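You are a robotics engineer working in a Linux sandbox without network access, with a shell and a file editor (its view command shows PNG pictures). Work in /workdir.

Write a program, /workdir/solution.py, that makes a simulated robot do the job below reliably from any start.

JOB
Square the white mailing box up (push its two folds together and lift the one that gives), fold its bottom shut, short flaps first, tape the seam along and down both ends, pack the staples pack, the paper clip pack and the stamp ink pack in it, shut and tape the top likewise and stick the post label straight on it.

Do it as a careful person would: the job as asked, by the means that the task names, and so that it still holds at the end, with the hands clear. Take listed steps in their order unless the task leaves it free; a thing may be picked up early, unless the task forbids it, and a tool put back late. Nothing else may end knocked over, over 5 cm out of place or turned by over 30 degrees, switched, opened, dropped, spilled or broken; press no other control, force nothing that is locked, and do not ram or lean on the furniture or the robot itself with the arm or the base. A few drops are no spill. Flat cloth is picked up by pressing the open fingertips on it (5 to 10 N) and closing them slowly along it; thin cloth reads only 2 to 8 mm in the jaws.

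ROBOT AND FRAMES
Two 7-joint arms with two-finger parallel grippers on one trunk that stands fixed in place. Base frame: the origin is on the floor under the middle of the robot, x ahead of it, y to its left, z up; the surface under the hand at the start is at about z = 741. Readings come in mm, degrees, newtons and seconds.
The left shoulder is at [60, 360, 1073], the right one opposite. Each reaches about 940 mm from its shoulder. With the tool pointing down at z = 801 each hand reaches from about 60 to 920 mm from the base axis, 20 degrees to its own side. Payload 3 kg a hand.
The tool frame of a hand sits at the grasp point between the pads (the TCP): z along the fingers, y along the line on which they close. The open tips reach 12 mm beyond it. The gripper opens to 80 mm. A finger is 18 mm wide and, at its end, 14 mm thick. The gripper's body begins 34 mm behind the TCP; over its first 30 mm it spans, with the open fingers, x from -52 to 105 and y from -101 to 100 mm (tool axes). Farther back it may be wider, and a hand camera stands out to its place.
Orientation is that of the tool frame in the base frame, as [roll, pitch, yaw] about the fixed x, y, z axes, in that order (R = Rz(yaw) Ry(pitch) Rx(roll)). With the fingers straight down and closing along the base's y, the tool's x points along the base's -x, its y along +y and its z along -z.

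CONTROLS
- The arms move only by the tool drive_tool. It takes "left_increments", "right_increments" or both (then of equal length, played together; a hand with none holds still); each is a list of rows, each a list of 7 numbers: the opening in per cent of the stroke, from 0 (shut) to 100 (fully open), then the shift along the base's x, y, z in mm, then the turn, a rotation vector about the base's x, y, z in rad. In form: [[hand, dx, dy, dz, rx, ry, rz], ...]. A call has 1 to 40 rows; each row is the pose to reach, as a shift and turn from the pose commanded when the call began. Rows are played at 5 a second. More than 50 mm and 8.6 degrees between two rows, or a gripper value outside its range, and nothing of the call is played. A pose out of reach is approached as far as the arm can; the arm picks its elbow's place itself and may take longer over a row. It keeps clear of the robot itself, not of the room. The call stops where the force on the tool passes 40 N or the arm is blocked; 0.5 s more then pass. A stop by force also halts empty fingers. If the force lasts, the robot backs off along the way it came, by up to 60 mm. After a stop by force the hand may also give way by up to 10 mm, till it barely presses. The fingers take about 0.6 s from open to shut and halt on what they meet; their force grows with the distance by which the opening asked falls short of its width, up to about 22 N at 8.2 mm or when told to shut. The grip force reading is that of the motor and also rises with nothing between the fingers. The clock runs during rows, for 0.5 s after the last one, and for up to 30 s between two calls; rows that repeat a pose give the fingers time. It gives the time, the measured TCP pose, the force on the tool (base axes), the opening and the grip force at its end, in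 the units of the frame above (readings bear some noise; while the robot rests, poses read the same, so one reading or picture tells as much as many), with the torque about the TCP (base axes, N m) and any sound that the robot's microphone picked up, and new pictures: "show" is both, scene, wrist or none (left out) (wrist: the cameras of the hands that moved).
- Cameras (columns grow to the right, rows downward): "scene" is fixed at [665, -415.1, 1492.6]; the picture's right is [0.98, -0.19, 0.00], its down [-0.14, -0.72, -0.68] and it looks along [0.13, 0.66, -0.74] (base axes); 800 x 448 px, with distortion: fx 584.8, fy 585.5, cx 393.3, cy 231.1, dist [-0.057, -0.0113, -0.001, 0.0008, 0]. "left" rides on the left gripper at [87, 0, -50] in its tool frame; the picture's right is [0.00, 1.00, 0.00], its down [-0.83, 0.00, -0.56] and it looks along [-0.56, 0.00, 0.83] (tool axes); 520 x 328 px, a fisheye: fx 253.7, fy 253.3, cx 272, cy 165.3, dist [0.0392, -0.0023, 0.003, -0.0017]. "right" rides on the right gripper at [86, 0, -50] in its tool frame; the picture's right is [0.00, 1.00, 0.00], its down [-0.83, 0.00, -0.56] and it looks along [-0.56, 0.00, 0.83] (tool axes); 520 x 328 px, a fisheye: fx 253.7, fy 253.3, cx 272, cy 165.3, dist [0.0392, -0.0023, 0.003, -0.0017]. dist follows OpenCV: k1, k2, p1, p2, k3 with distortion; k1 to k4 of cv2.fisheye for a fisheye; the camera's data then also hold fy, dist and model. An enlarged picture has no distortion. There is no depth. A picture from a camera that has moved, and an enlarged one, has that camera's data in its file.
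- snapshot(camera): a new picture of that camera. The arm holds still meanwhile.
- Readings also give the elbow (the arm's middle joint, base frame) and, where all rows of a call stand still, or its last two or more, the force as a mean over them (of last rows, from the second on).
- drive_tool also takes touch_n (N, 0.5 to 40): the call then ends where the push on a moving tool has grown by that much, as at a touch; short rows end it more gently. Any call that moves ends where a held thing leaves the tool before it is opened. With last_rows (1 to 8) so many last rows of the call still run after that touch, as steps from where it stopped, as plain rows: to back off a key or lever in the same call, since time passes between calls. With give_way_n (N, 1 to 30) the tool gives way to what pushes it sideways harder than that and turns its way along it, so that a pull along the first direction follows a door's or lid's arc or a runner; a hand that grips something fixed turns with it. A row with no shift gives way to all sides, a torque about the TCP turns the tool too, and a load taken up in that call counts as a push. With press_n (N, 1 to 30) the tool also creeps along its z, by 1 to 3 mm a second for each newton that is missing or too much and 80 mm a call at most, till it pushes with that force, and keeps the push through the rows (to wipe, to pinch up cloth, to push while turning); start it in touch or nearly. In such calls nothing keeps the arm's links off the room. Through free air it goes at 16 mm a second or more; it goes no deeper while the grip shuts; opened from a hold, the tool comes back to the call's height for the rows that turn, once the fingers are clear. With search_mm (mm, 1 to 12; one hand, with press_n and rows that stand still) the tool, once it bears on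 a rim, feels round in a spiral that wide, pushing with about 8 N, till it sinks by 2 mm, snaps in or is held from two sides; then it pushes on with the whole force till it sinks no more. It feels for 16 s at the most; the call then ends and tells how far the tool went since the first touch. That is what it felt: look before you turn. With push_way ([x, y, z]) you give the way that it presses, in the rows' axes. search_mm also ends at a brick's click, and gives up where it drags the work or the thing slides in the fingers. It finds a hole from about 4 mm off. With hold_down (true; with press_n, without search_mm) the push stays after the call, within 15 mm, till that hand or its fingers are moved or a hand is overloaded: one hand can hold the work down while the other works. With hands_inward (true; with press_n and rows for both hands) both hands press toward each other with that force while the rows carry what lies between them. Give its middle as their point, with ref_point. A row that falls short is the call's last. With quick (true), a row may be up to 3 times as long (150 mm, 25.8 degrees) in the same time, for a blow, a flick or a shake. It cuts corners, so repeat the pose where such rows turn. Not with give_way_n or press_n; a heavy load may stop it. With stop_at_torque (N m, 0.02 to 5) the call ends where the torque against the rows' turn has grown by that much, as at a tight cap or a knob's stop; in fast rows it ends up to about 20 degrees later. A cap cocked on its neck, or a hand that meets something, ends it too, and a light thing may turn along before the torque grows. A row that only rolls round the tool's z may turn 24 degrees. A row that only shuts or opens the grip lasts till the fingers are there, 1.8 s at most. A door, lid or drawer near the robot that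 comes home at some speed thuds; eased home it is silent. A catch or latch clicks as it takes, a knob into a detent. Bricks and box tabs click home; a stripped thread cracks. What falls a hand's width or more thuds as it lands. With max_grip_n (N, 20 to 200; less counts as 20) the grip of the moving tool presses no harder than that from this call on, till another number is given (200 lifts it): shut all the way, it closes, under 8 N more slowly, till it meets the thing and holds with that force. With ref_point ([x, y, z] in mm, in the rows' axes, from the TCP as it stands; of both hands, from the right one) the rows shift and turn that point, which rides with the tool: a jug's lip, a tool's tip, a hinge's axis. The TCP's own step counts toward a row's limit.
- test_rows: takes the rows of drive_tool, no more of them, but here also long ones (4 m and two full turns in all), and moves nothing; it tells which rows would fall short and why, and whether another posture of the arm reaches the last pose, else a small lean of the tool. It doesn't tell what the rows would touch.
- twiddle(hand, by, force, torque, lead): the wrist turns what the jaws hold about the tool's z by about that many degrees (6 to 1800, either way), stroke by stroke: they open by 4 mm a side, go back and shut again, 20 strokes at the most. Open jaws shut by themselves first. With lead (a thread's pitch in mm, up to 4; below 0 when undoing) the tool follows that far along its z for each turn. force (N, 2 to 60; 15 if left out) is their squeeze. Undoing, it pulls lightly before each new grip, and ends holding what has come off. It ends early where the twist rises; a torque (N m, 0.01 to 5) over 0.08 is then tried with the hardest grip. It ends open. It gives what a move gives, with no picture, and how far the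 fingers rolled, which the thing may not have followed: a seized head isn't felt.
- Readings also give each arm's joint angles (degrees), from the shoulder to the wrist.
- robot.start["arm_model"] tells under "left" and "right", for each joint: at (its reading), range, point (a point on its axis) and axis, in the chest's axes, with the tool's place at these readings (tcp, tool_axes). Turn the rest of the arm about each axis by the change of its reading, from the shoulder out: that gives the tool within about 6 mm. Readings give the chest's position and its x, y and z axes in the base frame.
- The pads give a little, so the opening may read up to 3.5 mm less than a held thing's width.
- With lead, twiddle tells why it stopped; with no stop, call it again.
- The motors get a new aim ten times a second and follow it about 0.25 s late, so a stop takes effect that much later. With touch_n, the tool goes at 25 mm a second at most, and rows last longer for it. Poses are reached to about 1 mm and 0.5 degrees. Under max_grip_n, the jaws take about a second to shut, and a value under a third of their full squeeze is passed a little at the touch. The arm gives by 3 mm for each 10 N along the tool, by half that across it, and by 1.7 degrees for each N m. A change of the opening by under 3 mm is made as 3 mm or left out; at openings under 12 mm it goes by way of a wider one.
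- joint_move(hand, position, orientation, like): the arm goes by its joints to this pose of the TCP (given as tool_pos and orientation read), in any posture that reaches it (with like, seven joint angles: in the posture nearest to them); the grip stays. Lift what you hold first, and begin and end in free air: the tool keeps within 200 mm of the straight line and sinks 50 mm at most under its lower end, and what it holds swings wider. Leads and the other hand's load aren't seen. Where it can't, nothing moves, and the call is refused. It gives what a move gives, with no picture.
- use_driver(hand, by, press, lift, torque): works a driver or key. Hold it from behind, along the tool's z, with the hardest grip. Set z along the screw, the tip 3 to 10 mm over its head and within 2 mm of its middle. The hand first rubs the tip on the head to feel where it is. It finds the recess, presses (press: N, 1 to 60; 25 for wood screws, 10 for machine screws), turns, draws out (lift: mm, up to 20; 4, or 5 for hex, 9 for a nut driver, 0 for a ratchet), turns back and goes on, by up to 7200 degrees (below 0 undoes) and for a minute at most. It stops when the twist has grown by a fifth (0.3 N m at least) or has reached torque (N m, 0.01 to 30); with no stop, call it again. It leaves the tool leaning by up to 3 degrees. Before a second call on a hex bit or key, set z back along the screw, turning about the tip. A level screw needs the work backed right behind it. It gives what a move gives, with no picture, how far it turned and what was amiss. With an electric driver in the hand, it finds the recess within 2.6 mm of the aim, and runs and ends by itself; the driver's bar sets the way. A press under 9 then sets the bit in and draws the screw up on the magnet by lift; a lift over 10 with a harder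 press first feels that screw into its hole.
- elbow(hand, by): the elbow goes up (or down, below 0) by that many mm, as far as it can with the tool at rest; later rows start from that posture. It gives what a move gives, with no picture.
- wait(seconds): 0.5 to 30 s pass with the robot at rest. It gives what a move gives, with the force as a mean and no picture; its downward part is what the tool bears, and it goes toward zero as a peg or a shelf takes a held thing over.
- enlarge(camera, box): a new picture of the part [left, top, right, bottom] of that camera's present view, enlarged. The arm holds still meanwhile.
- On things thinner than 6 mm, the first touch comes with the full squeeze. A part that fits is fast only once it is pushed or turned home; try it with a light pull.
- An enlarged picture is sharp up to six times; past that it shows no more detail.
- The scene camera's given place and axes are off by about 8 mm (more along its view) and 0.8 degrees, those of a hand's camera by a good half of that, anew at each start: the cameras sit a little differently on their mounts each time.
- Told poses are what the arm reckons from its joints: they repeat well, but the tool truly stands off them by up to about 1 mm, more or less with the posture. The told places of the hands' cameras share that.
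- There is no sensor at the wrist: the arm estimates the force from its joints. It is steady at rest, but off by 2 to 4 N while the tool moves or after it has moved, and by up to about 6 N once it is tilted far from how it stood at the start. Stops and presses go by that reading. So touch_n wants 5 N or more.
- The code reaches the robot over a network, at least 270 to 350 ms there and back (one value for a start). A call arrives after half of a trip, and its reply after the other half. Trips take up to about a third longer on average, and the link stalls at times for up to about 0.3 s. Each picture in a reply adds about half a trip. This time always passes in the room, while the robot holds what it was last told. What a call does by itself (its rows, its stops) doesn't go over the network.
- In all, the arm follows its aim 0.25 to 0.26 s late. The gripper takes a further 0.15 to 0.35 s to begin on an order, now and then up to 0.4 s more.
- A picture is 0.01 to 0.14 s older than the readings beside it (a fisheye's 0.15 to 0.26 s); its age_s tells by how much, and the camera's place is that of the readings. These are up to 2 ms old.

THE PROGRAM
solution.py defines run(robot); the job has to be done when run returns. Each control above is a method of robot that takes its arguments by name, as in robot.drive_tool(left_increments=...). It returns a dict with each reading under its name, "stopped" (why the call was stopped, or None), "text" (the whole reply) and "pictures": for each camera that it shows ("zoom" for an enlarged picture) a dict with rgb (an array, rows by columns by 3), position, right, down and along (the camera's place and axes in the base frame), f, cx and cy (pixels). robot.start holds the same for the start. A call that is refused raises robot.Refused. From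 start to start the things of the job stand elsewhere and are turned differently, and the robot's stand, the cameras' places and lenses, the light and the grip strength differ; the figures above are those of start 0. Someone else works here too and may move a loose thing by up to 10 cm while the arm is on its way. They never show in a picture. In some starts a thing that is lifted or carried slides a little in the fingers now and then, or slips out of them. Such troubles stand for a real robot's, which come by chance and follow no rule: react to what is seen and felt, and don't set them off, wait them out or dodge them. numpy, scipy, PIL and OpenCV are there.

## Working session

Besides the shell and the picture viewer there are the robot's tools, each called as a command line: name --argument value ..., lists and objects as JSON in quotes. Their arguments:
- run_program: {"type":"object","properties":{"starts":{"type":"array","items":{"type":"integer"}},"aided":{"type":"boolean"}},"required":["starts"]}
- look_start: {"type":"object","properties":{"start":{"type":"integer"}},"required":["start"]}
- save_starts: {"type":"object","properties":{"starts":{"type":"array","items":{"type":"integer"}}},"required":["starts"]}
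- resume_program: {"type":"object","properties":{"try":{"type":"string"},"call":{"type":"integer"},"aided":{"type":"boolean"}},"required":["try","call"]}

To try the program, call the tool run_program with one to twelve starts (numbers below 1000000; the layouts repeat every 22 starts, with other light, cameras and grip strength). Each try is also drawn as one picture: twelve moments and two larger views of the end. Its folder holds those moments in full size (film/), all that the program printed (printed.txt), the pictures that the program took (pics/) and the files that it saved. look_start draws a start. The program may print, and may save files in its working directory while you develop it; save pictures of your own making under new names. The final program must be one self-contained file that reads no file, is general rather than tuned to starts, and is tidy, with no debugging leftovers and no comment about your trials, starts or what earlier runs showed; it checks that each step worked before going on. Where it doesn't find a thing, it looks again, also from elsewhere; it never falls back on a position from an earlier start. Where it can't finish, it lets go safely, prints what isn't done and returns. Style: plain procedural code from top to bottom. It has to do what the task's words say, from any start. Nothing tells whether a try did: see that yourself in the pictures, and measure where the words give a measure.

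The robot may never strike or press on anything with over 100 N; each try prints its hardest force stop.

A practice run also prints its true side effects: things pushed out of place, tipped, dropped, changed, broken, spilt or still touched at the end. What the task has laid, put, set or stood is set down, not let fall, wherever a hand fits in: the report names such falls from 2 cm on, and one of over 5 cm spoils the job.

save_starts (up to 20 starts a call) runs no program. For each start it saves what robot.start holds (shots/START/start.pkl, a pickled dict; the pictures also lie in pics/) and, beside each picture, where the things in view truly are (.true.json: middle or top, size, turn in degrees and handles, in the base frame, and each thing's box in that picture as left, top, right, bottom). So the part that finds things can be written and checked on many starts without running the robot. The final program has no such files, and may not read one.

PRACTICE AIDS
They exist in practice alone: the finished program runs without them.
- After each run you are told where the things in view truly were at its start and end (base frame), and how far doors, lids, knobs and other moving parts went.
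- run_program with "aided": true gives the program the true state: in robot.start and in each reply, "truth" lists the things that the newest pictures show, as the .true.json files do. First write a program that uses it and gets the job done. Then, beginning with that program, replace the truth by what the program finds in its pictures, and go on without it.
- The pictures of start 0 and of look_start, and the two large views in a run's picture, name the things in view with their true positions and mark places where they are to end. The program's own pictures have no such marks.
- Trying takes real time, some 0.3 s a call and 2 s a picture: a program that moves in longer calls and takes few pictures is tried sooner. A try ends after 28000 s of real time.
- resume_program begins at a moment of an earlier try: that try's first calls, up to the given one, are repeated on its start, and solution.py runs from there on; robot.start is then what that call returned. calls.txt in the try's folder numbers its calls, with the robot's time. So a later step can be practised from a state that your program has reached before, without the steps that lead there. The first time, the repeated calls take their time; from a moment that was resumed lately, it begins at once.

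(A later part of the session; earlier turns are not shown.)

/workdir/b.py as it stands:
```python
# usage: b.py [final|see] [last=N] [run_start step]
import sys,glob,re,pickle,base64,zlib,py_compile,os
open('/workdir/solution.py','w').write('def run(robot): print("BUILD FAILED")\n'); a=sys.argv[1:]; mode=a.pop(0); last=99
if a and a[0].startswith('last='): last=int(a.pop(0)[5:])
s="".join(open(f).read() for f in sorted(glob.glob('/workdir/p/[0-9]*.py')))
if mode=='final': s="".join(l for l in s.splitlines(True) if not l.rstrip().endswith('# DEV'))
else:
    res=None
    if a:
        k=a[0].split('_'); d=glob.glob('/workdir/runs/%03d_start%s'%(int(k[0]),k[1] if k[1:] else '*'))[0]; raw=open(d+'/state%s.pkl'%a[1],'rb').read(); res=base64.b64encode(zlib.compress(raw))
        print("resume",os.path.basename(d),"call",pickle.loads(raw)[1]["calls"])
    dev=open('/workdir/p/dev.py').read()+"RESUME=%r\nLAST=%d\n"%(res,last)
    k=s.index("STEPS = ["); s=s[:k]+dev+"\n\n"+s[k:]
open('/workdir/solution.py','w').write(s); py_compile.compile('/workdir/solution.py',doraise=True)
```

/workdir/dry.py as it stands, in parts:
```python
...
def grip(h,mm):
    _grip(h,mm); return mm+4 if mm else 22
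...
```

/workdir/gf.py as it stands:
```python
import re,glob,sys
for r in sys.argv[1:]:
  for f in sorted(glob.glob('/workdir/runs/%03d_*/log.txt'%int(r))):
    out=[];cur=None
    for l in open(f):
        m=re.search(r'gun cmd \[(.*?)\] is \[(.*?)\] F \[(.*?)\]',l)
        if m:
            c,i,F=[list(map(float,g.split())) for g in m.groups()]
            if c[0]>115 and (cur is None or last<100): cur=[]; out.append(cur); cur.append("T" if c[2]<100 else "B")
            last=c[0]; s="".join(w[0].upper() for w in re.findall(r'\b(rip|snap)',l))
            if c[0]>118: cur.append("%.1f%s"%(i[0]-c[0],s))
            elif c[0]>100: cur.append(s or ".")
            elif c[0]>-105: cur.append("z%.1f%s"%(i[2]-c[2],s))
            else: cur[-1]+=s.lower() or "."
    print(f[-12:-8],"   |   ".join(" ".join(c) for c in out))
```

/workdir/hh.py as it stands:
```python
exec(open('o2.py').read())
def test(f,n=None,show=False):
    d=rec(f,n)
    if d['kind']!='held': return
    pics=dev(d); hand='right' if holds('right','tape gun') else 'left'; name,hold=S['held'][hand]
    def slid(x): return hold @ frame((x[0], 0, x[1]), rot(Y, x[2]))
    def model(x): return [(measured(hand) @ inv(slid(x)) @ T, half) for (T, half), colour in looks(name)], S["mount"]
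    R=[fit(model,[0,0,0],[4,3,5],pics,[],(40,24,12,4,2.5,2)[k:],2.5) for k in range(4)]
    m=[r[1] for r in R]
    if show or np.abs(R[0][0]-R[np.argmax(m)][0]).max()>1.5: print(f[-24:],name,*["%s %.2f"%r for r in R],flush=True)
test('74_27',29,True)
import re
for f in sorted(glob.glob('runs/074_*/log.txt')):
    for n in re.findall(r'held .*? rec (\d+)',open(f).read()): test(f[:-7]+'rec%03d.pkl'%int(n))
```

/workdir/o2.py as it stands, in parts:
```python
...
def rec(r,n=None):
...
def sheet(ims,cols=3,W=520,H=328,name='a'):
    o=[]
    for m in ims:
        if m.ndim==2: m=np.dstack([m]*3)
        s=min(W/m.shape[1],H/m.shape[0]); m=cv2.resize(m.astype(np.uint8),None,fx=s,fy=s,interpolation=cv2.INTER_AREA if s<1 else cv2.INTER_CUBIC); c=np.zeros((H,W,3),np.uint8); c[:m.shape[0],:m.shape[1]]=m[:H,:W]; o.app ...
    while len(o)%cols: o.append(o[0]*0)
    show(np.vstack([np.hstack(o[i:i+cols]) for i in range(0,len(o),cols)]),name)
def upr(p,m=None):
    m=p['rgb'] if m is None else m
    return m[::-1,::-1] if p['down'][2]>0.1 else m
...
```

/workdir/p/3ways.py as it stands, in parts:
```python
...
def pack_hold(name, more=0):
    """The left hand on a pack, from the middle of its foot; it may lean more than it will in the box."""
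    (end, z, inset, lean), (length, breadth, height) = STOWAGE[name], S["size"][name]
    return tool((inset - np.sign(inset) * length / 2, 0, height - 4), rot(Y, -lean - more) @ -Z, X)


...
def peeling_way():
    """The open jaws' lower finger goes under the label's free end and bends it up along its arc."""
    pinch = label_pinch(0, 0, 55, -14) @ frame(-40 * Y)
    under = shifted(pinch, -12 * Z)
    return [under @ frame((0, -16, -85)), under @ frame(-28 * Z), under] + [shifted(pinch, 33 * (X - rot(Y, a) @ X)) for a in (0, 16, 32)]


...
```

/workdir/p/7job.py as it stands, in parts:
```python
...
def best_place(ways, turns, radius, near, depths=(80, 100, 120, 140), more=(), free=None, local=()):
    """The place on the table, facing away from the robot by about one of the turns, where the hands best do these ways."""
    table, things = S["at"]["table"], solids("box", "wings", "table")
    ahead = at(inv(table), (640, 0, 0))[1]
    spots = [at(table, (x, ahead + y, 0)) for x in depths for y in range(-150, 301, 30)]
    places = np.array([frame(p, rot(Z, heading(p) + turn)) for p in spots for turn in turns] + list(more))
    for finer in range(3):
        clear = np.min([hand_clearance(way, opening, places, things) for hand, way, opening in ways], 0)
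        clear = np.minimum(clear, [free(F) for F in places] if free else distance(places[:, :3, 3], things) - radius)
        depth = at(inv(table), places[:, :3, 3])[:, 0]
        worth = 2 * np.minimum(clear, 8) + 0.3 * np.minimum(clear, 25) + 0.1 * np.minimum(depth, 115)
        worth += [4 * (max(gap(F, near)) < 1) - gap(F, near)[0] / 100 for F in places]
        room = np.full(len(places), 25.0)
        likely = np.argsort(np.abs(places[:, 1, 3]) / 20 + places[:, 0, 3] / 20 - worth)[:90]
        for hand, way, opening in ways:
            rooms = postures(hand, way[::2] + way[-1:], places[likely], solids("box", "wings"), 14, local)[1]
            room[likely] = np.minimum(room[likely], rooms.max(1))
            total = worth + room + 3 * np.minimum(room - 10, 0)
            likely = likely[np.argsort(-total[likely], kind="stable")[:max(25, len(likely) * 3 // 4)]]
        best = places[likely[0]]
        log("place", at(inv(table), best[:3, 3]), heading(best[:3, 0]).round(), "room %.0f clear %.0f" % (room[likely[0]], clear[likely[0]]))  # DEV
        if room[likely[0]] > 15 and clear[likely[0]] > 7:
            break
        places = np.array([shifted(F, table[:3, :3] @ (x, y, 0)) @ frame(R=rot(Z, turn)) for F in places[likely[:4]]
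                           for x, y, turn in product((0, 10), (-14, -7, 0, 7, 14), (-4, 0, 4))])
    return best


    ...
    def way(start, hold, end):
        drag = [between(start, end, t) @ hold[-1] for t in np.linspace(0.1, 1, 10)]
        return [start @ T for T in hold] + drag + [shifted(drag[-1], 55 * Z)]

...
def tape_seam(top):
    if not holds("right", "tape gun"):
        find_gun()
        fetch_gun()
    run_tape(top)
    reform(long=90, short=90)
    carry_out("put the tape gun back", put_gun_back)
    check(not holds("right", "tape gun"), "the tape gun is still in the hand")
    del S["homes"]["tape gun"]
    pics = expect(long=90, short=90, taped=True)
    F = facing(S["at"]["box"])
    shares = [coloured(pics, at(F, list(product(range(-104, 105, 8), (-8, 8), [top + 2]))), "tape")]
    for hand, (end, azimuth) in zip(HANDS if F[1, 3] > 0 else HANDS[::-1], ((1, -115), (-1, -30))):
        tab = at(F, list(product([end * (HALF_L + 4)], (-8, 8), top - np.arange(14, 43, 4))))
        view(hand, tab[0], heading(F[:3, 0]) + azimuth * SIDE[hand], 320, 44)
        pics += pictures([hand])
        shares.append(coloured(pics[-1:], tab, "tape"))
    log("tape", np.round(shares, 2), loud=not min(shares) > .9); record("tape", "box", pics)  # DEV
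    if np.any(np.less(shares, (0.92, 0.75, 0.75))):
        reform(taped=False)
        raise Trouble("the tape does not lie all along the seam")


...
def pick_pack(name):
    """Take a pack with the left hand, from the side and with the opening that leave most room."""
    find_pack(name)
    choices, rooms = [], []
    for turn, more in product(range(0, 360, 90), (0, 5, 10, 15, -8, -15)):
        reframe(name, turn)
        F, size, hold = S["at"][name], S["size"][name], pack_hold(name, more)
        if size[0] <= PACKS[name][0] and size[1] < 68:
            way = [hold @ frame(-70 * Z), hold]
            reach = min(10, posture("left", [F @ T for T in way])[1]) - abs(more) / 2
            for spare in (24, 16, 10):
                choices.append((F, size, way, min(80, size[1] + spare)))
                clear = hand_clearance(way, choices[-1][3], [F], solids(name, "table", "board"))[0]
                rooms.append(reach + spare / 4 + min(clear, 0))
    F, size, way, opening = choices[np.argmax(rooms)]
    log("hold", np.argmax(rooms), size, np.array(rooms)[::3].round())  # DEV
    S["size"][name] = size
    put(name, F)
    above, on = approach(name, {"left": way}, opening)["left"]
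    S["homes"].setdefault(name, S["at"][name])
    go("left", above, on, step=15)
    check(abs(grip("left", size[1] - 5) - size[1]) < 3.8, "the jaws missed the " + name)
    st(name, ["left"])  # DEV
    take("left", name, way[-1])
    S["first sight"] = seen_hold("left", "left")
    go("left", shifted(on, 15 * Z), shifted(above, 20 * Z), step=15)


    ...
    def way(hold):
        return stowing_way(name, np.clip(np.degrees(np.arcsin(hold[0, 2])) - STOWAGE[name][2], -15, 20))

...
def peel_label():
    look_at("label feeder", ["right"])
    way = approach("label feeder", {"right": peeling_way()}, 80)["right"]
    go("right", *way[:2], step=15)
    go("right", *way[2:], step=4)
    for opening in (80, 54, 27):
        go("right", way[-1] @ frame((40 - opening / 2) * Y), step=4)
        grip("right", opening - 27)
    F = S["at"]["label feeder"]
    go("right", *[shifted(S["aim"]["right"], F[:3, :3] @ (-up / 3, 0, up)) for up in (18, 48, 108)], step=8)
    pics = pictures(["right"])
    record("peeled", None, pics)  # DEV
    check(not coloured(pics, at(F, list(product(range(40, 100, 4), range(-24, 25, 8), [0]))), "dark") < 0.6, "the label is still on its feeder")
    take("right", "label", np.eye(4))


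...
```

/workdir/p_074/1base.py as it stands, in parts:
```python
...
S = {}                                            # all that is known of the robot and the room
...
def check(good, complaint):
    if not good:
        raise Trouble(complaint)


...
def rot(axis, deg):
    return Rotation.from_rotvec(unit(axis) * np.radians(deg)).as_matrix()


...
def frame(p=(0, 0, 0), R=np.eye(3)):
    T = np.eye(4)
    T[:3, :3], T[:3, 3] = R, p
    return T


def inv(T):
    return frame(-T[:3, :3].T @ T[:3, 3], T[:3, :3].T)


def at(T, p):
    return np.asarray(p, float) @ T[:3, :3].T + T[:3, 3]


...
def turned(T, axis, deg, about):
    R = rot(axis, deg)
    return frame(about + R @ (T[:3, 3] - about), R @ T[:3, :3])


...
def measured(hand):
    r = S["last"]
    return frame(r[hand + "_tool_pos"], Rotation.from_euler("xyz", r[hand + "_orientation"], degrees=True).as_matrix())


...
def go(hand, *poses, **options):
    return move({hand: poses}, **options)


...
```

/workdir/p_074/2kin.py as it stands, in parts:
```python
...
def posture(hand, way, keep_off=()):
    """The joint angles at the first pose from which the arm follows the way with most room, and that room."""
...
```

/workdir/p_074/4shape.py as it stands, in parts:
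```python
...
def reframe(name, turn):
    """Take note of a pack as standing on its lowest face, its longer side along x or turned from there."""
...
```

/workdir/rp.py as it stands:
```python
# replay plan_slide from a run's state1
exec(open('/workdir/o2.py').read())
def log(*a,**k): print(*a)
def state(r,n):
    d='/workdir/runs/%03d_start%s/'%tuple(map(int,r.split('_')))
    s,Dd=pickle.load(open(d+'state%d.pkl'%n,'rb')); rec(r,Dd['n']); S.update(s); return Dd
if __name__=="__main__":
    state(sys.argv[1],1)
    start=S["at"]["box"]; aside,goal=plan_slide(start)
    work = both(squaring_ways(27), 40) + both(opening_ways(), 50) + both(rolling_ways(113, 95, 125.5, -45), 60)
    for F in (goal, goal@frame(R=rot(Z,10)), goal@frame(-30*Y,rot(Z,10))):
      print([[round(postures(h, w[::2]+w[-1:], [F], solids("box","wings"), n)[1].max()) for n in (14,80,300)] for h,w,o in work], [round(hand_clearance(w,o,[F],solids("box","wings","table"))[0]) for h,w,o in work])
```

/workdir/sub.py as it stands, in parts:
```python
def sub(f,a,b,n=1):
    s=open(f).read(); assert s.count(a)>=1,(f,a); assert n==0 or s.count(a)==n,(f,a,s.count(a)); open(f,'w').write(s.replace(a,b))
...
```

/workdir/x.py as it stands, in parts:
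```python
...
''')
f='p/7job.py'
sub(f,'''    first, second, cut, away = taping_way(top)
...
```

```bash
cd /workdir && sed -n 300,312p runs/074_start44/log.txt | grep "at call\|locate\|check" | cut -c1-200; sed -n '628,637p' runs/074_start44/calls.txt | cut -c1-160; grep -n "def label_pinch" -A7 p/3ways.py; grep " tape \[" runs/07[34]_*/log.txt | grep "0\.[78]\]" | cut -c1-70; python3 - <<'E'
exec(open('o2.py').read())
d=rec('74_44',73); print(d['kind']); ims=[upr(d['pics'][1]), d['pics'][2]['rgb']]
print(inv(S['at']['label feeder'])@measured('right'))
for T in peeling_way(): print(T[:3,3])
sheet(ims,2,800,448)
E
```

```text
    check("touch_n" in options, reply["stopped"])
  File "solution.py", line 35, in check
634  at call 634 L [ 397.7  430.3 1063.1] F[-1.   0.2 -1.3] w80.0 R [828.1 -69.8 841.6] F[-0.2  1.7 -1.2] w0.3 stopped in row 1 (right hand): the force on the tool passed its limit at 40 N (the readin
628 1327.5 s drive_tool
629 1328.6 s drive_tool
630 1330.2 s drive_tool
631 1331.9 s drive_tool
632 1333.4 s drive_tool
633 1335.0 s drive_tool
634 1336.6 s drive_tool
635 1336.9 s snapshot
636 1337.4 s snapshot
637 1338.0 s snapshot
160:def label_pinch(x, z, slope, ahead=0):
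161-    """The right jaws, one above the other, pointing along x and down; the point lies so far ahead of their tips."""
162-    T = tool(0 * Z, rot(Y, slope) @ X, -Y)
163-    return shifted(T, (x, 0, z) - at(T, (0, 0, 12 + ahead)))
164-
165-
166-def peeling_way():
167-    """The open jaws' lower finger goes under the label's free end and bends it up along its arc."""
runs/073_start25/log.txt:284 !! tape [1.  1.  0.8]
runs/073_start28/log.txt:639 !! tape [1.  1.  0.8]
runs/073_start35/log.txt:299 !! tape [1.  1.  0.7]
runs/073_start37/log.txt:322 !! tape [1.  1.  0.8]
fail
[[ 0.  -0.8  0.6 17. ]
 [-1.  -0.   0.  -0.3]
 [ 0.  -0.6 -0.8 23.4]
 [ 0.   0.   0.   1. ]]
[-1.7  0.  88.1]
[17.9  0.  32.2]
[33.9  0.   9.3]
[33.9  0.  21.3]
[35.2  0.  30.4]
[38.9  0.  38.8]
```

View /workdir/v/a.png

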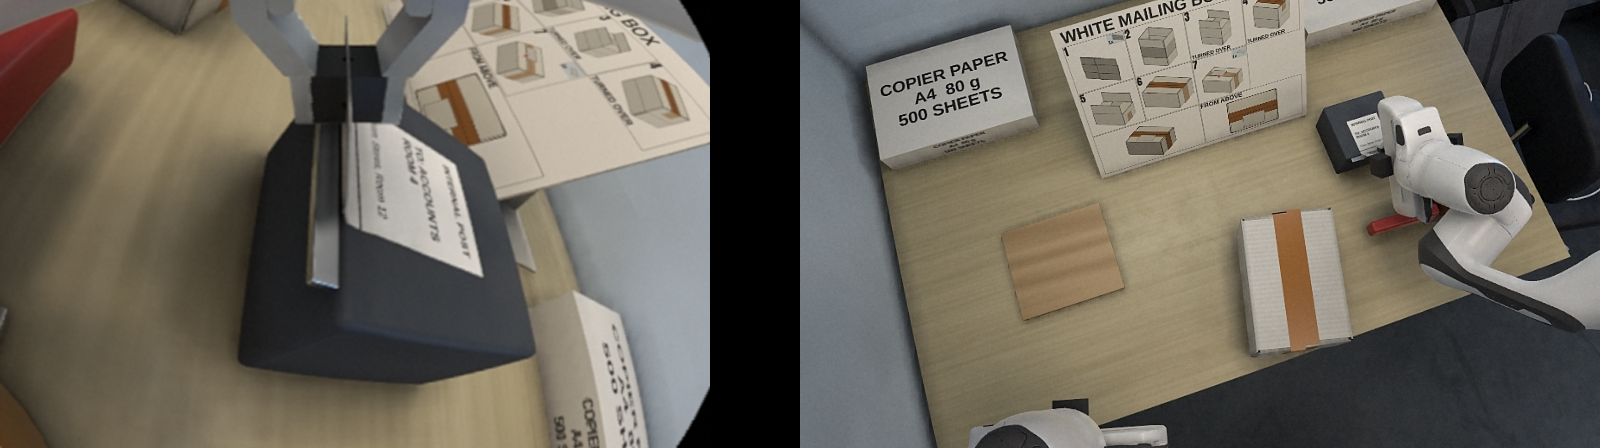

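```bash
cd /workdir && python3 - <<'E'
exec(open('sub.py').read())
sub('p/7job.py',"""        go("right", way[-1] @ frame((40 - opening / 2) * Y), step=4)
        grip("right", opening - 27)
""","""        grip("right", opening)
        go("right", way[-1] @ frame((40 - opening / 2) * Y), step=4)
    with suppress(Trouble):                       # the label may jerk at the jaws as they shut
        grip("right", 0)
""")
sub('p/7job.py',"(0.92, 0.75, 0.75)","(0.92, 0.7, 0.7)")
E
python3 b.py see && timeout 100 python3 dry.py 13 | cut -c1-300; grep "^place\|gun cmd" /tmp/dry13.txt | cut -c1-80 | head -22
```

```text
13 step 20 tilt 30 room 6 {} []
place [ 105.  -498.6    0. ] 2.0 room 25 clear 10
place [ 120.  -528.6    0. ] -1.0 room 25 clear 21
place [ 140.  -498.6    0. ] 2.0 room 13 clear 20
place [ 150.  -498.6    0. ] 6.0 room 17 clear 12
 gun cmd [120.   0. 136.] is [120.  -0. 136.] F [0. 0. 0.] FL [0. 0. 0.] w 22 M 
 gun cmd [119.  -0. 172.] is [119.   0. 172.] F [0. 0. 0.] FL [0. 0. 0.] w 22 M 
 gun cmd [120.   0. 183.] is [120.   0. 183.] F [0. 0. 0.] FL [0. 0. 0.] w 22 M 
 gun cmd [117.5  -0.  189. ] is [117.5  -0.  189. ] F [0. 0. 0.] FL [0. 0. 0.] w
 gun cmd [106.    0.  190.5] is [106.   -0.  190.5] F [0. 0. 0.] FL [0. 0. 0.] w
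 gun cmd [ 93.   0. 185.] is [ 93.  -0. 185.] F [0. 0. 0.] FL [0. 0. 0.] w 22 M 
 gun cmd [ 93.  -0. 185.] is [ 93.   0. 185.] F [0. 0. 0.] FL [0. 0. 0.] w 22 M 
 gun cmd [ 93.  -0. 185.] is [ 93.   0. 185.] F [0. 0. 0.] FL [0. 0. 0.] w 22 M 
 gun cmd [ 93.  -0. 185.] is [ 93.   0. 185.] F [0. 0. 0.] FL [0. 0. 0.] w 22 M 
 gun cmd [ 45.  -0. 185.] is [ 45.  -0. 185.] F [0. 0. 0.] FL [0. 0. 0.] w 22 M 
 gun cmd [-40.  -0. 185.] is [-40.  -0. 185.] F [0. 0. 0.] FL [0. 0. 0.] w 22 M 
 gun cmd [-103.    -0.   185.5] is [-103.    -0.   185.5] F [0. 0. 0.] FL [0. 0.
 gun cmd [-113.   -0.  186.] is [-113.   -0.  186.] F [0. 0. 0.] FL [0. 0. 0.] w
 gun cmd [-116.9   -0.   187.2] is [-116.9   -0.   187.2] F [0. 0. 0.] FL [0. 0.
 gun cmd [-122.2   -0.   187.2] is [-122.2   -0.   187.2] F [0. 0. 0.] FL [0. 0.
 gun cmd [-126.9   -0.   183.6] is [-126.9   -0.   183.6] F [0. 0. 0.] FL [0. 0.
 gun cmd [-129.   -0.  178.] is [-129.   -0.  178.] F [0. 0. 0.] FL [0. 0. 0.] w
 gun cmd [-128.   -0.  166.] is [-128.   -0.  166.] F [0. 0. 0.] FL [0. 0. 0.] w
```

```bash
cd /workdir && sed -i 's/if room\[likely\[0\]\] > 15 and clear\[likely\[0\]\] > 7:/if room[likely[0]] > 10 and clear[likely[0]] > 5:/' p/7job.py && python3 b.py see && timeout 570 python3 dry.py | cut -c1-200; for i in $(seq 0 21); do echo -n "$i:"; grep "^place" /tmp/dry$i.txt | sed 's/.*room//; s/ clear /\//' | tr '\n' ' '; echo; done
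```

```text
 0 step 20 tilt 30 room 13 {} []
 1 step 20 tilt 63 room -2 {'14 room': (-3, '1997/stow/pick_p')} []
 2 step 20 tilt 34 room 13 {} []
 3 step 20 tilt 65 room 12 {} []
 4 step 20 tilt 36 room 8 {} []
 5 step 20 tilt 36 room 12 {} []
 6 step 20 tilt 33 room 10 {} []
 7 step 20 tilt 61 room 6 {} []
 8 step 20 tilt 34 room 13 {} []
 9 step 20 tilt 32 room 11 {} []
10 step 20 tilt 30 room 13 {} []
11 step 20 tilt 32 room 6 {} []
12 step 20 tilt 40 room 14 {} []
13 step 20 tilt 36 room 6 {} []
14 step 20 tilt 33 room 7 {} []
15 step 20 tilt 61 room 13 {} []
16 step 20 tilt 39 room 13 {} []
17 step 20 tilt 30 room 14 {} []
18 step 20 tilt 34 room 10 {} []
19 step 20 tilt 41 room 10 {} []
20 step 20 tilt 36 room 14 {} []
0: 25/18  25/28  21/10  17/46  25/18 
1: 13/2  22/9  25/18  11/11  16/45  11/17 
2: 25/17  25/27  25/13  17/52  25/47 
3: 25/17  25/28  11/12  17/42  16/25 
4: 25/18  25/25  25/12  16/30  25/27 
5: 25/23  25/36  25/14  16/43  25/29 
6: 25/8  25/29  18/21  16/32  25/22 
7: 25/17  25/24  11/13  17/47  12/17 
8: 25/17  25/27  24/21  17/42  25/26 
9: 25/21  25/34  23/20  16/34  25/28 
10: 23/10  25/29  21/20  16/47  25/32 
11: 21/9  25/22  14/14  17/59  19/23 
12: 25/14  25/24  25/18  16/24  25/23 
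13: 25/10  25/21  13/20  16/56  13/28 
14: 25/22  25/28  22/22  16/36  25/23 
15: 25/11  25/24  13/12  16/52  14/23 
16: 23/8  25/24  25/20  16/32  25/31 
17: 25/21  25/37  17/10  16/53  16/24 
18: 25/10  25/28  16/14  16/46  18/40 
19: 25/14  25/21  13/20  16/34  20/25 
20: 24/5  24/7  25/21  15/15  16/29  21/23 
21: 25/8  25/24 
```

```bash
cd /workdir && grep -A1 "^hold" /tmp/dry1.txt | cut -c1-200; grep -h -A1 " hold " runs/07[34]_*/log.txt | grep -v "^--" | sed 's/\[.*\]//' | awk '/hold/{printf "%s/",$3} /travel/{printf "%s ",$NF}'; echo; grep -h "!! travel\|!! route" runs/07[34]_*/log.txt | sed 's/\[.*\]//' | cut -d' ' -f3- | sort | uniq -c | sort -k5 -n | head -30
```

```text
hold 0 [75. 45. 35.] [ 16.  14.  -1. -10.  12.   8.  16.  14.  11.   8.  12.   8.]
travel left [ 11.5  67.2  20.   46.3 -38.9  77.1 -63.5] room 18
--
hold 18 [48. 65. 30.] [-241. -253. -262. -294. -240. -320.   16.   14.   11.    8.    9.  -22.]
travel left [  18.7   56.9   -3.8   73.7    6.5   23.6 -184. ] room 20
--
hold 0 [70. 36. 36.] [   4.    3.    2.    1.  -15.  -34. -210. -304. -237. -213.  -76.  -34.]
travel left [  -4.    72.6   50.4   59.3  -64.8   51.3 -144.1] room -2
0/59 18/34 0/18 18/20 0/-2 0/19 18/23 18/18 9/12 0/18 18/19 6/12 18/12 21/15 9/6 0/19 18/20 6/13 18/18 21/17 9/7 0/29 18/28 0/15 18/17 18/8 0/27 18/24 0/35 18/19 0/23 0/30 18/30 0/17 0/36 18/25 0/26 0/22 18/23 3/9 0/28 18/13 0/13 0/41 18/35 0/29 0/18 18/19 9/11 0/33 0/33 0/33 18/25 0/15 0/19 18/21 9/12 0/15 18/16 6/8 0/35 18/34 0/23 18/17 21/17 9/4 0/27 18/23 0/11 
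      1 travel right  room -29
      1 travel right  room -26
      2 travel right  room -25
      3 route left free -24 ends 75
      1 route left free -22 ends 74
      1 travel right  room -22
      1 route left free -10 ends -10
      4 route left free -3 ends 71
      1 travel left  room -2
      2 route left free 3 ends 3
      1 travel left  room 4
      1 route left free 5 ends 5
      2 travel left  room 6
      1 travel left  room 7
      2 route left free 7 ends 7
      2 travel left  room 8
      3 travel right  room 8
```

```bash
cd /workdir && grep -B2 "!! route left free -\(2\|3\)" runs/07[34]_*/log.txt | cut -c1-150 | head -24; python3 - <<'E'
exec(open('rp.py').read().split('if __name__')[0])
for r in ('73_23','73_29','74_57','73_33'):
    state(r,14); name="stamp ink pack"; out={}
    for turn in (0,180):
        reframe(name,turn); F=S["at"][name]
        for more,yaw,roll in product((0,10),(-12,0,12),(-12,0,12)):
            if yaw and roll: continue
            hold=pack_hold(name,more); T=turned(F@hold@frame(R=rot(X,roll)),Z,yaw,at(F@hold,0*Z))
            out[turn,more,yaw,roll]=round(posture("left",[T@frame(-70*Z),T])[1])
    print(r,sorted(out.items(),key=lambda k:-k[1])[:7])
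E
```

```text
runs/073_start35/log.txt-472    locate box rec 54 0.67 moved [-0.2 -0.8  0.1] err [-0.3  0.6  1.4 -0.2] [ 87. -63.  -0. -63.   0.] [-0.  0. -0. -1.  0
runs/073_start35/log.txt-472  travel left [ 77.7  72.9 -32.4  40.5 -12.4  50.9 -31.3] room 13
runs/073_start35/log.txt:472 !! route left free -22 ends 74
--
runs/073_start35/log.txt-479    locate box rec 56 0.67 moved [ 0.2  0.1 -0. ] err [-0.1  0.7  1.4 -0.2] [ 87. -64.  -0. -63.   0.] [ 0. -0. -0. -1.  0
runs/073_start35/log.txt-479  travel left [ 77.7  72.9 -32.4  40.5 -12.4  50.9 -31.3] room 13
runs/073_start35/log.txt:479 !! route left free -24 ends 75
--
runs/073_start35/log.txt-486    locate box rec 58 0.67 moved [-0.1 -0.  -0. ] err [-0.2  0.7  1.4 -0.2] [ 87. -64.  -0. -63.   0.] [-0. -0. -0. -1.  0
runs/073_start35/log.txt-486  travel left [ 77.7  72.9 -32.4  40.5 -12.4  50.9 -31.3] room 13
runs/073_start35/log.txt:486 !! route left free -24 ends 75
--
runs/073_start35/log.txt-493    locate box rec 60 0.67 moved [0.1 0.  0. ] err [-0.1  0.8  1.4 -0.2] [ 87. -63.  -0. -63.   0.] [-0.  0. -0. -1.  0.]
runs/073_start35/log.txt-493  travel left [ 77.7  72.9 -32.4  40.5 -12.4  50.9 -31.3] room 13
runs/073_start35/log.txt:493 !! route left free -24 ends 75
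--
runs/073_start37/log.txt-489    locate box rec 57 0.71 moved [-0.3  0.3  0.1] err [-0.6 -0.2  0.3  0.2] [ 88. -63.  -1. -63.   1.] [-0.  1. -1. -1. -0
runs/073_start37/log.txt-489  travel left [ 67.5  62.   -0.4  54.2 -50.9  51.1 -15.9] room 27
runs/073_start37/log.txt:489 !! route left free -3 ends 71
--
runs/073_start37/log.txt-496    locate box rec 59 0.71 moved [0.1 0.1 0. ] err [-0.6 -0.2  0.3  0.2] [ 88. -63.  -1. -63.   1.] [ 0.  1. -1. -1. -0.]
runs/073_start37/log.txt-496  travel left [ 67.5  62.   -0.4  54.2 -50.9  51.1 -15.9] room 27
runs/073_start37/log.txt:496 !! route left free -3 ends 71
--
73_23 [((0, 0, 0, -12), 6), ((0, 10, -12, 0), 3), ((0, 10, 0, 0), 3), ((0, 10, 0, -12), 2), ((0, 0, -12, 0), 1), ((0, 10, 12, 0), 0), ((0, 0, 0, 0), -2)]
73_29 [((0, 10, 0, -12), 4), ((0, 10, -12, 0), 3), ((0, 10, 0, 0), 2), ((0, 10, 12, 0), -2), ((0, 10, 0, 12), -7), ((0, 0, 0, -12), -8), ((0, 0, 0, 0), -9)]
74_57 [((0, 10, 0, -12), 0), ((0, 10, -12, 0), -1), ((0, 10, 0, 0), -2), ((0, 10, 12, 0), -7), ((0, 0, 0, -12), -8), ((0, 0, -12, 0), -9), ((0, 0, 0, 0), -9)]
73_33 [((0, 10, 0, -12), 8), ((0, 10, -12, 0), 4), ((0, 10, 0, 0), -1), ((0, 10, 12, 0), -6), ((0, 10, 0, 12), -11), ((0, 0, 0, -12), -15), ((0, 0, 0, 0), -18)]
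```

```bash
cd /workdir && python3 - <<'E'
exec(open('sub.py').read())
sub('p/7job.py',"(0, 5, 10, 15, -8, -15)","(0, 5, 10, 15, 20, -8, -15)")
sub('p/7job.py',"""            reach = min(10, posture("left", [F @ T for T in way])[1]) - abs(more) / 2
""","""            reach = posture("left", [F @ T for T in way])[1]
""")
sub('p/7job.py',"rooms.append(reach + spare / 4 + min(clear, 0))","rooms.append(min(reach, 10, 4 * reach - 6) - abs(more) / 2 + spare / 4 + min(clear, 0))")
E
python3 b.py see && timeout 200 python3 dry.py 1 7 | cut -c1-200; grep -A1 "^hold" /tmp/dry1.txt | tail -2| cut -c1-150; rm -rf p_075; cp -r p p_075
```

```text
 1 step 20 tilt 63 room 3 {} []
 7 step 20 tilt 61 room 9 {} []
hold 6 [70. 36. 36.] [   -8.    -4.     2.     1.    -1.   -71.  -137.  -863. -1231.  -957.  -854.  -865.  -317.  -137.]
travel left [  -1.1   62.4   33.7   72.8  -62.7   30.9 -133.5] room 3
```

run_program --starts '[59,27,32,57,45,51,55,36,47,50,60,61]' --aided true

```text
start 59: the program ran to its end; ended at 1453 s after 704 calls; force stops 0; side effects: none; picture: runs/075_start59/film.png
truly, at the start (base frame, mm): white mailing box middle [701.0, -101.0, 739.0], turned -70.0 degrees; staples pack middle [796.0, 181.0, 763.0], turned -96.0 degrees; white mailing box inside top [659.0, -117.0, 816.0], turned -70.0 degrees; paper clip pack middle [885.0, 165.0, 760.0], turned -106.0 degrees; stamp ink pack middle [824.0, 79.0, 763.0], turned -12.0 degrees; post label middle [748.0, -431.0, 813.0], turned -119.0 degrees; white mailing box back bottom flap middle [669.0, -273.0, 748.0], turned to 0.0 degrees (shut 90.0, open 0.0); white mailing box right bottom flap middle [685.0, -304.0, 742.0], turned to -0.0 degrees (shut 90.0, open 0.0);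 white mailing box front bottom flap middle [617.0, -132.0, 739.0], turned to 0.0 degrees (shut 90.0, open 0.0); white mailing box left bottom flap middle [609.0, -98.0, 746.0], turned to 0.0 degrees (shut 90.0, open 0.0); red tape gun middle [569.0, -534.0, 766.0], turned -104.0 degrees; white mailing box back wall middle [753.0, -242.0, 748.0], turned to 178.0 degrees (shut 90.0, open 0.0); label feeder middle [777.0, -448.0, 775.0], turned -119.0 degrees; white mailing box left wall middle [689.0, -68.0, 746.0], turned to 2.0 degrees (shut 90.0, open 0.0); order board middle [834.0, 134.0, 741.0], turned -100.0 degrees; white mailing box back top flap middle [836.0, -211.0, 748.0], turned to 0.0 degrees (shut 90.0, open 0.0)
truly, at the end (base frame, mm): white mailing box middle [611.0, -163.0, 790.0], turned 166.0 degrees; post label middle [636.0, -45.0, 843.0], turned -104.0 degrees; red tape gun middle [573.0, -532.0, 766.0], turned -105.0 degrees; white mailing box front top flap middle [621.0, -126.0, 840.0], turned to 90.3 degrees (shut 90.0, open 0.0); white mailing box back top flap middle [633.0, -50.0, 840.0], turned to 90.3 degrees (shut 90.0, open 0.0); white mailing box right top flap middle [556.0, -69.0, 835.0], turned to 92.6 degrees (shut 90.0, open 0.0); white mailing box back wall middle [643.0, -13.0, 790.0], turned to 92.5 degrees (shut 90.0, open 0.0); white mailing box right wall middle [519.0, -61.0, 790.0], turned to 87.5 degrees (shut 90.0, open 0.0)
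truly, parts that move: white mailing box back bottom flap turns from 90 (shut) to 0 (open) degrees: 0 at the start, 0 to 90.4 on the way, 90 at the end; white mailing box right bottom flap turns from 90 (shut) to 0 (open) degrees: -0 at the start, -0.1 to 153.1 on the way, 89.9 at the end; white mailing box front bottom flap turns from 90 (shut) to 0 (open) degrees: 0 at the start, 0 to 90.4 on the way, 90 at the end; white mailing box left bottom flap turns from 90 (shut) to 0 (open) degrees: 0 at the start, 0 to 151.3 on the way, 89.7 at the end; white mailing box back wall turns from 90 (shut) to 0 (open) degrees: 178 at the start, 45 to 178 on the way, 92.5 at the end; white mailing box left wall turns from 90 (shut) to 0 (open) degrees: 2 at the start, 2 to 135 on the way, 87.5 at the end; white mailing box back top flap turns from 90 (shut) to 0 (open) degrees: 0 at the start, -106.8 to 90.4 on the way, 90.3 at the end; white mailing box right top flap turns from 90 (shut) to 0 (open) degrees: -0 at the start, -0 to 152.7 on the way, 92.6 at the end
end: step 20 calls 699 clock 1442 real 1496

start 27: the program ran to its end; ended at 1538 s after 763 calls; force stops 0; side effects: none; picture: runs/075_start27/film.png
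truly, at the start (base frame, mm): staples pack middle [778.0, 336.0, 774.0], turned -88.0 degrees; white mailing box inside top [669.0, 33.0, 827.0], turned -112.0 degrees; paper clip pack middle [868.0, 332.0, 772.0], turned -98.0 degrees; stamp ink pack middle [819.0, 239.0, 775.0], turned -4.0 degrees; post label middle [825.0, -387.0, 824.0], turned -71.0 degrees; white mailing box back bottom flap middle [573.0, -90.0, 760.0], turned to 0.0 degrees (shut 90.0, open 0.0); white mailing box right bottom flap middle [563.0, -124.0, 753.0], turned to -0.0 degrees (shut 90.0, open 0.0); white mailing box back wall middle [655.0, -123.0, 760.0], turned to 178.0 degrees (shut 90.0, open 0.0); white mailing box back top flap middle [738.0, -155.0, 760.0], turned to 0.0 degrees (shut 90.0, open 0.0); white mailing box front bottom flap middle [628.0, 49.0, 751.0], turned to 0.0 degrees (shut 90.0, open 0.0); white mailing box left bottom flap middle [645.0, 81.0, 757.0], turned to 0.0 degrees (shut 90.0, open 0.0); white mailing box left wall middle [724.0, 49.0, 757.0], turned to 2.0 degrees (shut 90.0, open 0.0); white mailing box front top flap middle [793.0, -16.0, 751.0], turned to 0.0 degrees (shut 90.0, open 0.0); white mailing box left top flap middle [803.0, 18.0, 757.0], turned to 0.0 degrees (shut 90.0, open 0.0); red tape gun middle [668.0, -440.0, 778.0], turned -103.0 degrees; label feeder middle [857.0, -376.0, 786.0], turned -71.0 degrees
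truly, at the end (base frame, mm): white mailing box middle [665.0, -77.0, 801.0], turned 173.0 degrees; post label middle [676.0, 42.0, 854.0], turned -97.0 degrees; red tape gun middle [668.0, -437.0, 778.0], turned -103.0 degrees; white mailing box right top flap middle [598.0, 10.0, 846.0], turned to 93.3 degrees (shut 90.0, open 0.0); white mailing box front top flap middle [669.0, -39.0, 852.0], turned to 90.3 degrees (shut 90.0, open 0.0); white mailing box back top flap middle [673.0, 38.0, 852.0], turned to 90.3 degrees (shut 90.0, open 0.0); white mailing box back wall middle [677.0, 76.0, 801.0], turned to 92.5 degrees (shut 90.0, open 0.0); white mailing box right wall middle [560.0, 14.0, 801.0], turned to 87.5 degrees (shut 90.0, open 0.0)
truly, parts that move: white mailing box back bottom flap turns from 90 (shut) to 0 (open) degrees: 0 at the start, -0.1 to 90.4 on the way, 90 at the end; white mailing box right bottom flap turns from 90 (shut) to 0 (open) degrees: -0 at the start, -0.1 to 153.8 on the way, 90.1 at the end; white mailing box back wall turns from 90 (shut) to 0 (open) degrees: 178 at the start, 45 to 178 on the way, 92.5 at the end; white mailing box back top flap turns from 90 (shut) to 0 (open) degrees: 0 at the start, -105.5 to 90.4 on the way, 90.3 at the end; white mailing box front bottom flap turns from 90 (shut) to 0 (open) degrees: 0 at the start, 0 to 90.4 on the way, 90 at the end; white mailing box left bottom flap turns from 90 (shut) to 0 (open) degrees: 0 at the start, 0 to 154 on the way, 90.2 at the end; white mailing box left wall turns from 90 (shut) to 0 (open) degrees: 2 at the start, 2 to 135 on the way, 87.5 at the end; white mailing box front top flap turns from 90 (shut) to 0 (open) degrees: 0 at the start, -123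 to 90.4 on the way, 90.3 at the end
Could not pack the stamp ink pack: the stamp ink pack has slipped out of the jaws.
  call 470
Could not pack the stamp ink pack: the stamp ink pack has slipped out of the jaws.
  call 506
end: step 20 calls 758 clock 1528 real 1576

start 32: the program ran to its end; ended at 1483 s after 689 calls; force stops 0; side effects: none; picture: runs/075_start32/film.png
truly, at the start (base frame, mm): staples pack middle [714.0, 562.0, 767.0], turned -74.0 degrees; white mailing box inside top [695.0, 227.0, 820.0], turned -97.0 degrees; paper clip pack middle [802.0, 581.0, 764.0], turned -84.0 degrees; stamp ink pack middle [777.0, 479.0, 767.0], turned 10.0 degrees; post label middle [900.0, -72.0, 816.0], turned -63.0 degrees; white mailing box right bottom flap middle [633.0, 47.0, 745.0], turned to -0.0 degrees (shut 90.0, open 0.0); white mailing box back bottom flap middle [633.0, 83.0, 752.0], turned to 0.0 degrees (shut 90.0, open 0.0); white mailing box left bottom flap middle [659.0, 266.0, 749.0], turned to 0.0 degrees (shut 90.0, open 0.0); white mailing box right wall middle [717.0, 37.0, 745.0], turned to 2.0 degrees (shut 90.0, open 0.0); white mailing box back wall middle [722.0, 72.0, 752.0], turned to 178.0 degrees (shut 90.0, open 0.0); white mailing box front bottom flap middle [651.0, 232.0, 743.0], turned to 0.0 degrees (shut 90.0, open 0.0); white mailing box right top flap middle [802.0, 28.0, 745.0], turned to -0.0 degrees (shut 90.0, open 0.0); white mailing box left wall middle [743.0, 256.0, 749.0], turned to 2.0 degrees (shut 90.0, open 0.0); white mailing box back top flap middle [810.0, 62.0, 752.0], turned to 0.0 degrees (shut 90.0, open 0.0); red tape gun middle [734.0, -207.0, 770.0], turned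 -80.0 degrees; order board middle [766.0, 532.0, 745.0], turned -78.0 degrees
truly, at the end (base frame, mm): white mailing box middle [647.0, 17.0, 794.0], turned 180.0 degrees; post label middle [642.0, 136.0, 846.0], turned -90.0 degrees; red tape gun middle [733.0, -205.0, 770.0], turned -80.0 degrees; white mailing box front top flap middle [647.0, 55.0, 844.0], turned to 90.3 degrees (shut 90.0, open 0.0); white mailing box right top flap middle [570.0, 95.0, 838.0], turned to 93.5 degrees (shut 90.0, open 0.0); white mailing box back top flap middle [641.0, 132.0, 844.0], turned to 90.4 degrees (shut 90.0, open 0.0); white mailing box back wall middle [641.0, 170.0, 793.0], turned to 92.5 degrees (shut 90.0, open 0.0); white mailing box right wall middle [532.0, 94.0, 794.0], turned to 87.5 degrees (shut 90.0, open 0.0)
truly, parts that move: white mailing box right bottom flap turns from 90 (shut) to 0 (open) degrees: -0 at the start, -0.1 to 152.9 on the way, 89.9 at the end; white mailing box back bottom flap turns from 90 (shut) to 0 (open) degrees: 0 at the start, -0.1 to 90.4 on the way, 90 at the end; white mailing box left bottom flap turns from 90 (shut) to 0 (open) degrees: 0 at the start, 0 to 152.5 on the way, 89.7 at the end; white mailing box right wall turns from 90 (shut) to 0 (open) degrees: 2 at the start, 2 to 135 on the way, 87.5 at the end; white mailing box back wall turns from 90 (shut) to 0 (open) degrees: 178 at the start, 45 to 178 on the way, 92.5 at the end; white mailing box front bottom flap turns from 90 (shut) to 0 (open) degrees: 0 at the start, 0 to 90.4 on the way, 90 at the end; white mailing box right top flap turns from 90 (shut) to 0 (open) degrees: -0 at the start, -0 to 154.2 on the way, 93.5 at the end; white mailing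 box left wall turns from 90 (shut) to 0 (open) degrees: 2 at the start, 2 to 135 on the way, 87.5 at the end
end: step 20 calls 685 clock 1474 real 1533

start 57: the program ran to its end; ended at 1440 s after 695 calls; force stops 0; side effects: none; picture: runs/075_start57/film.png
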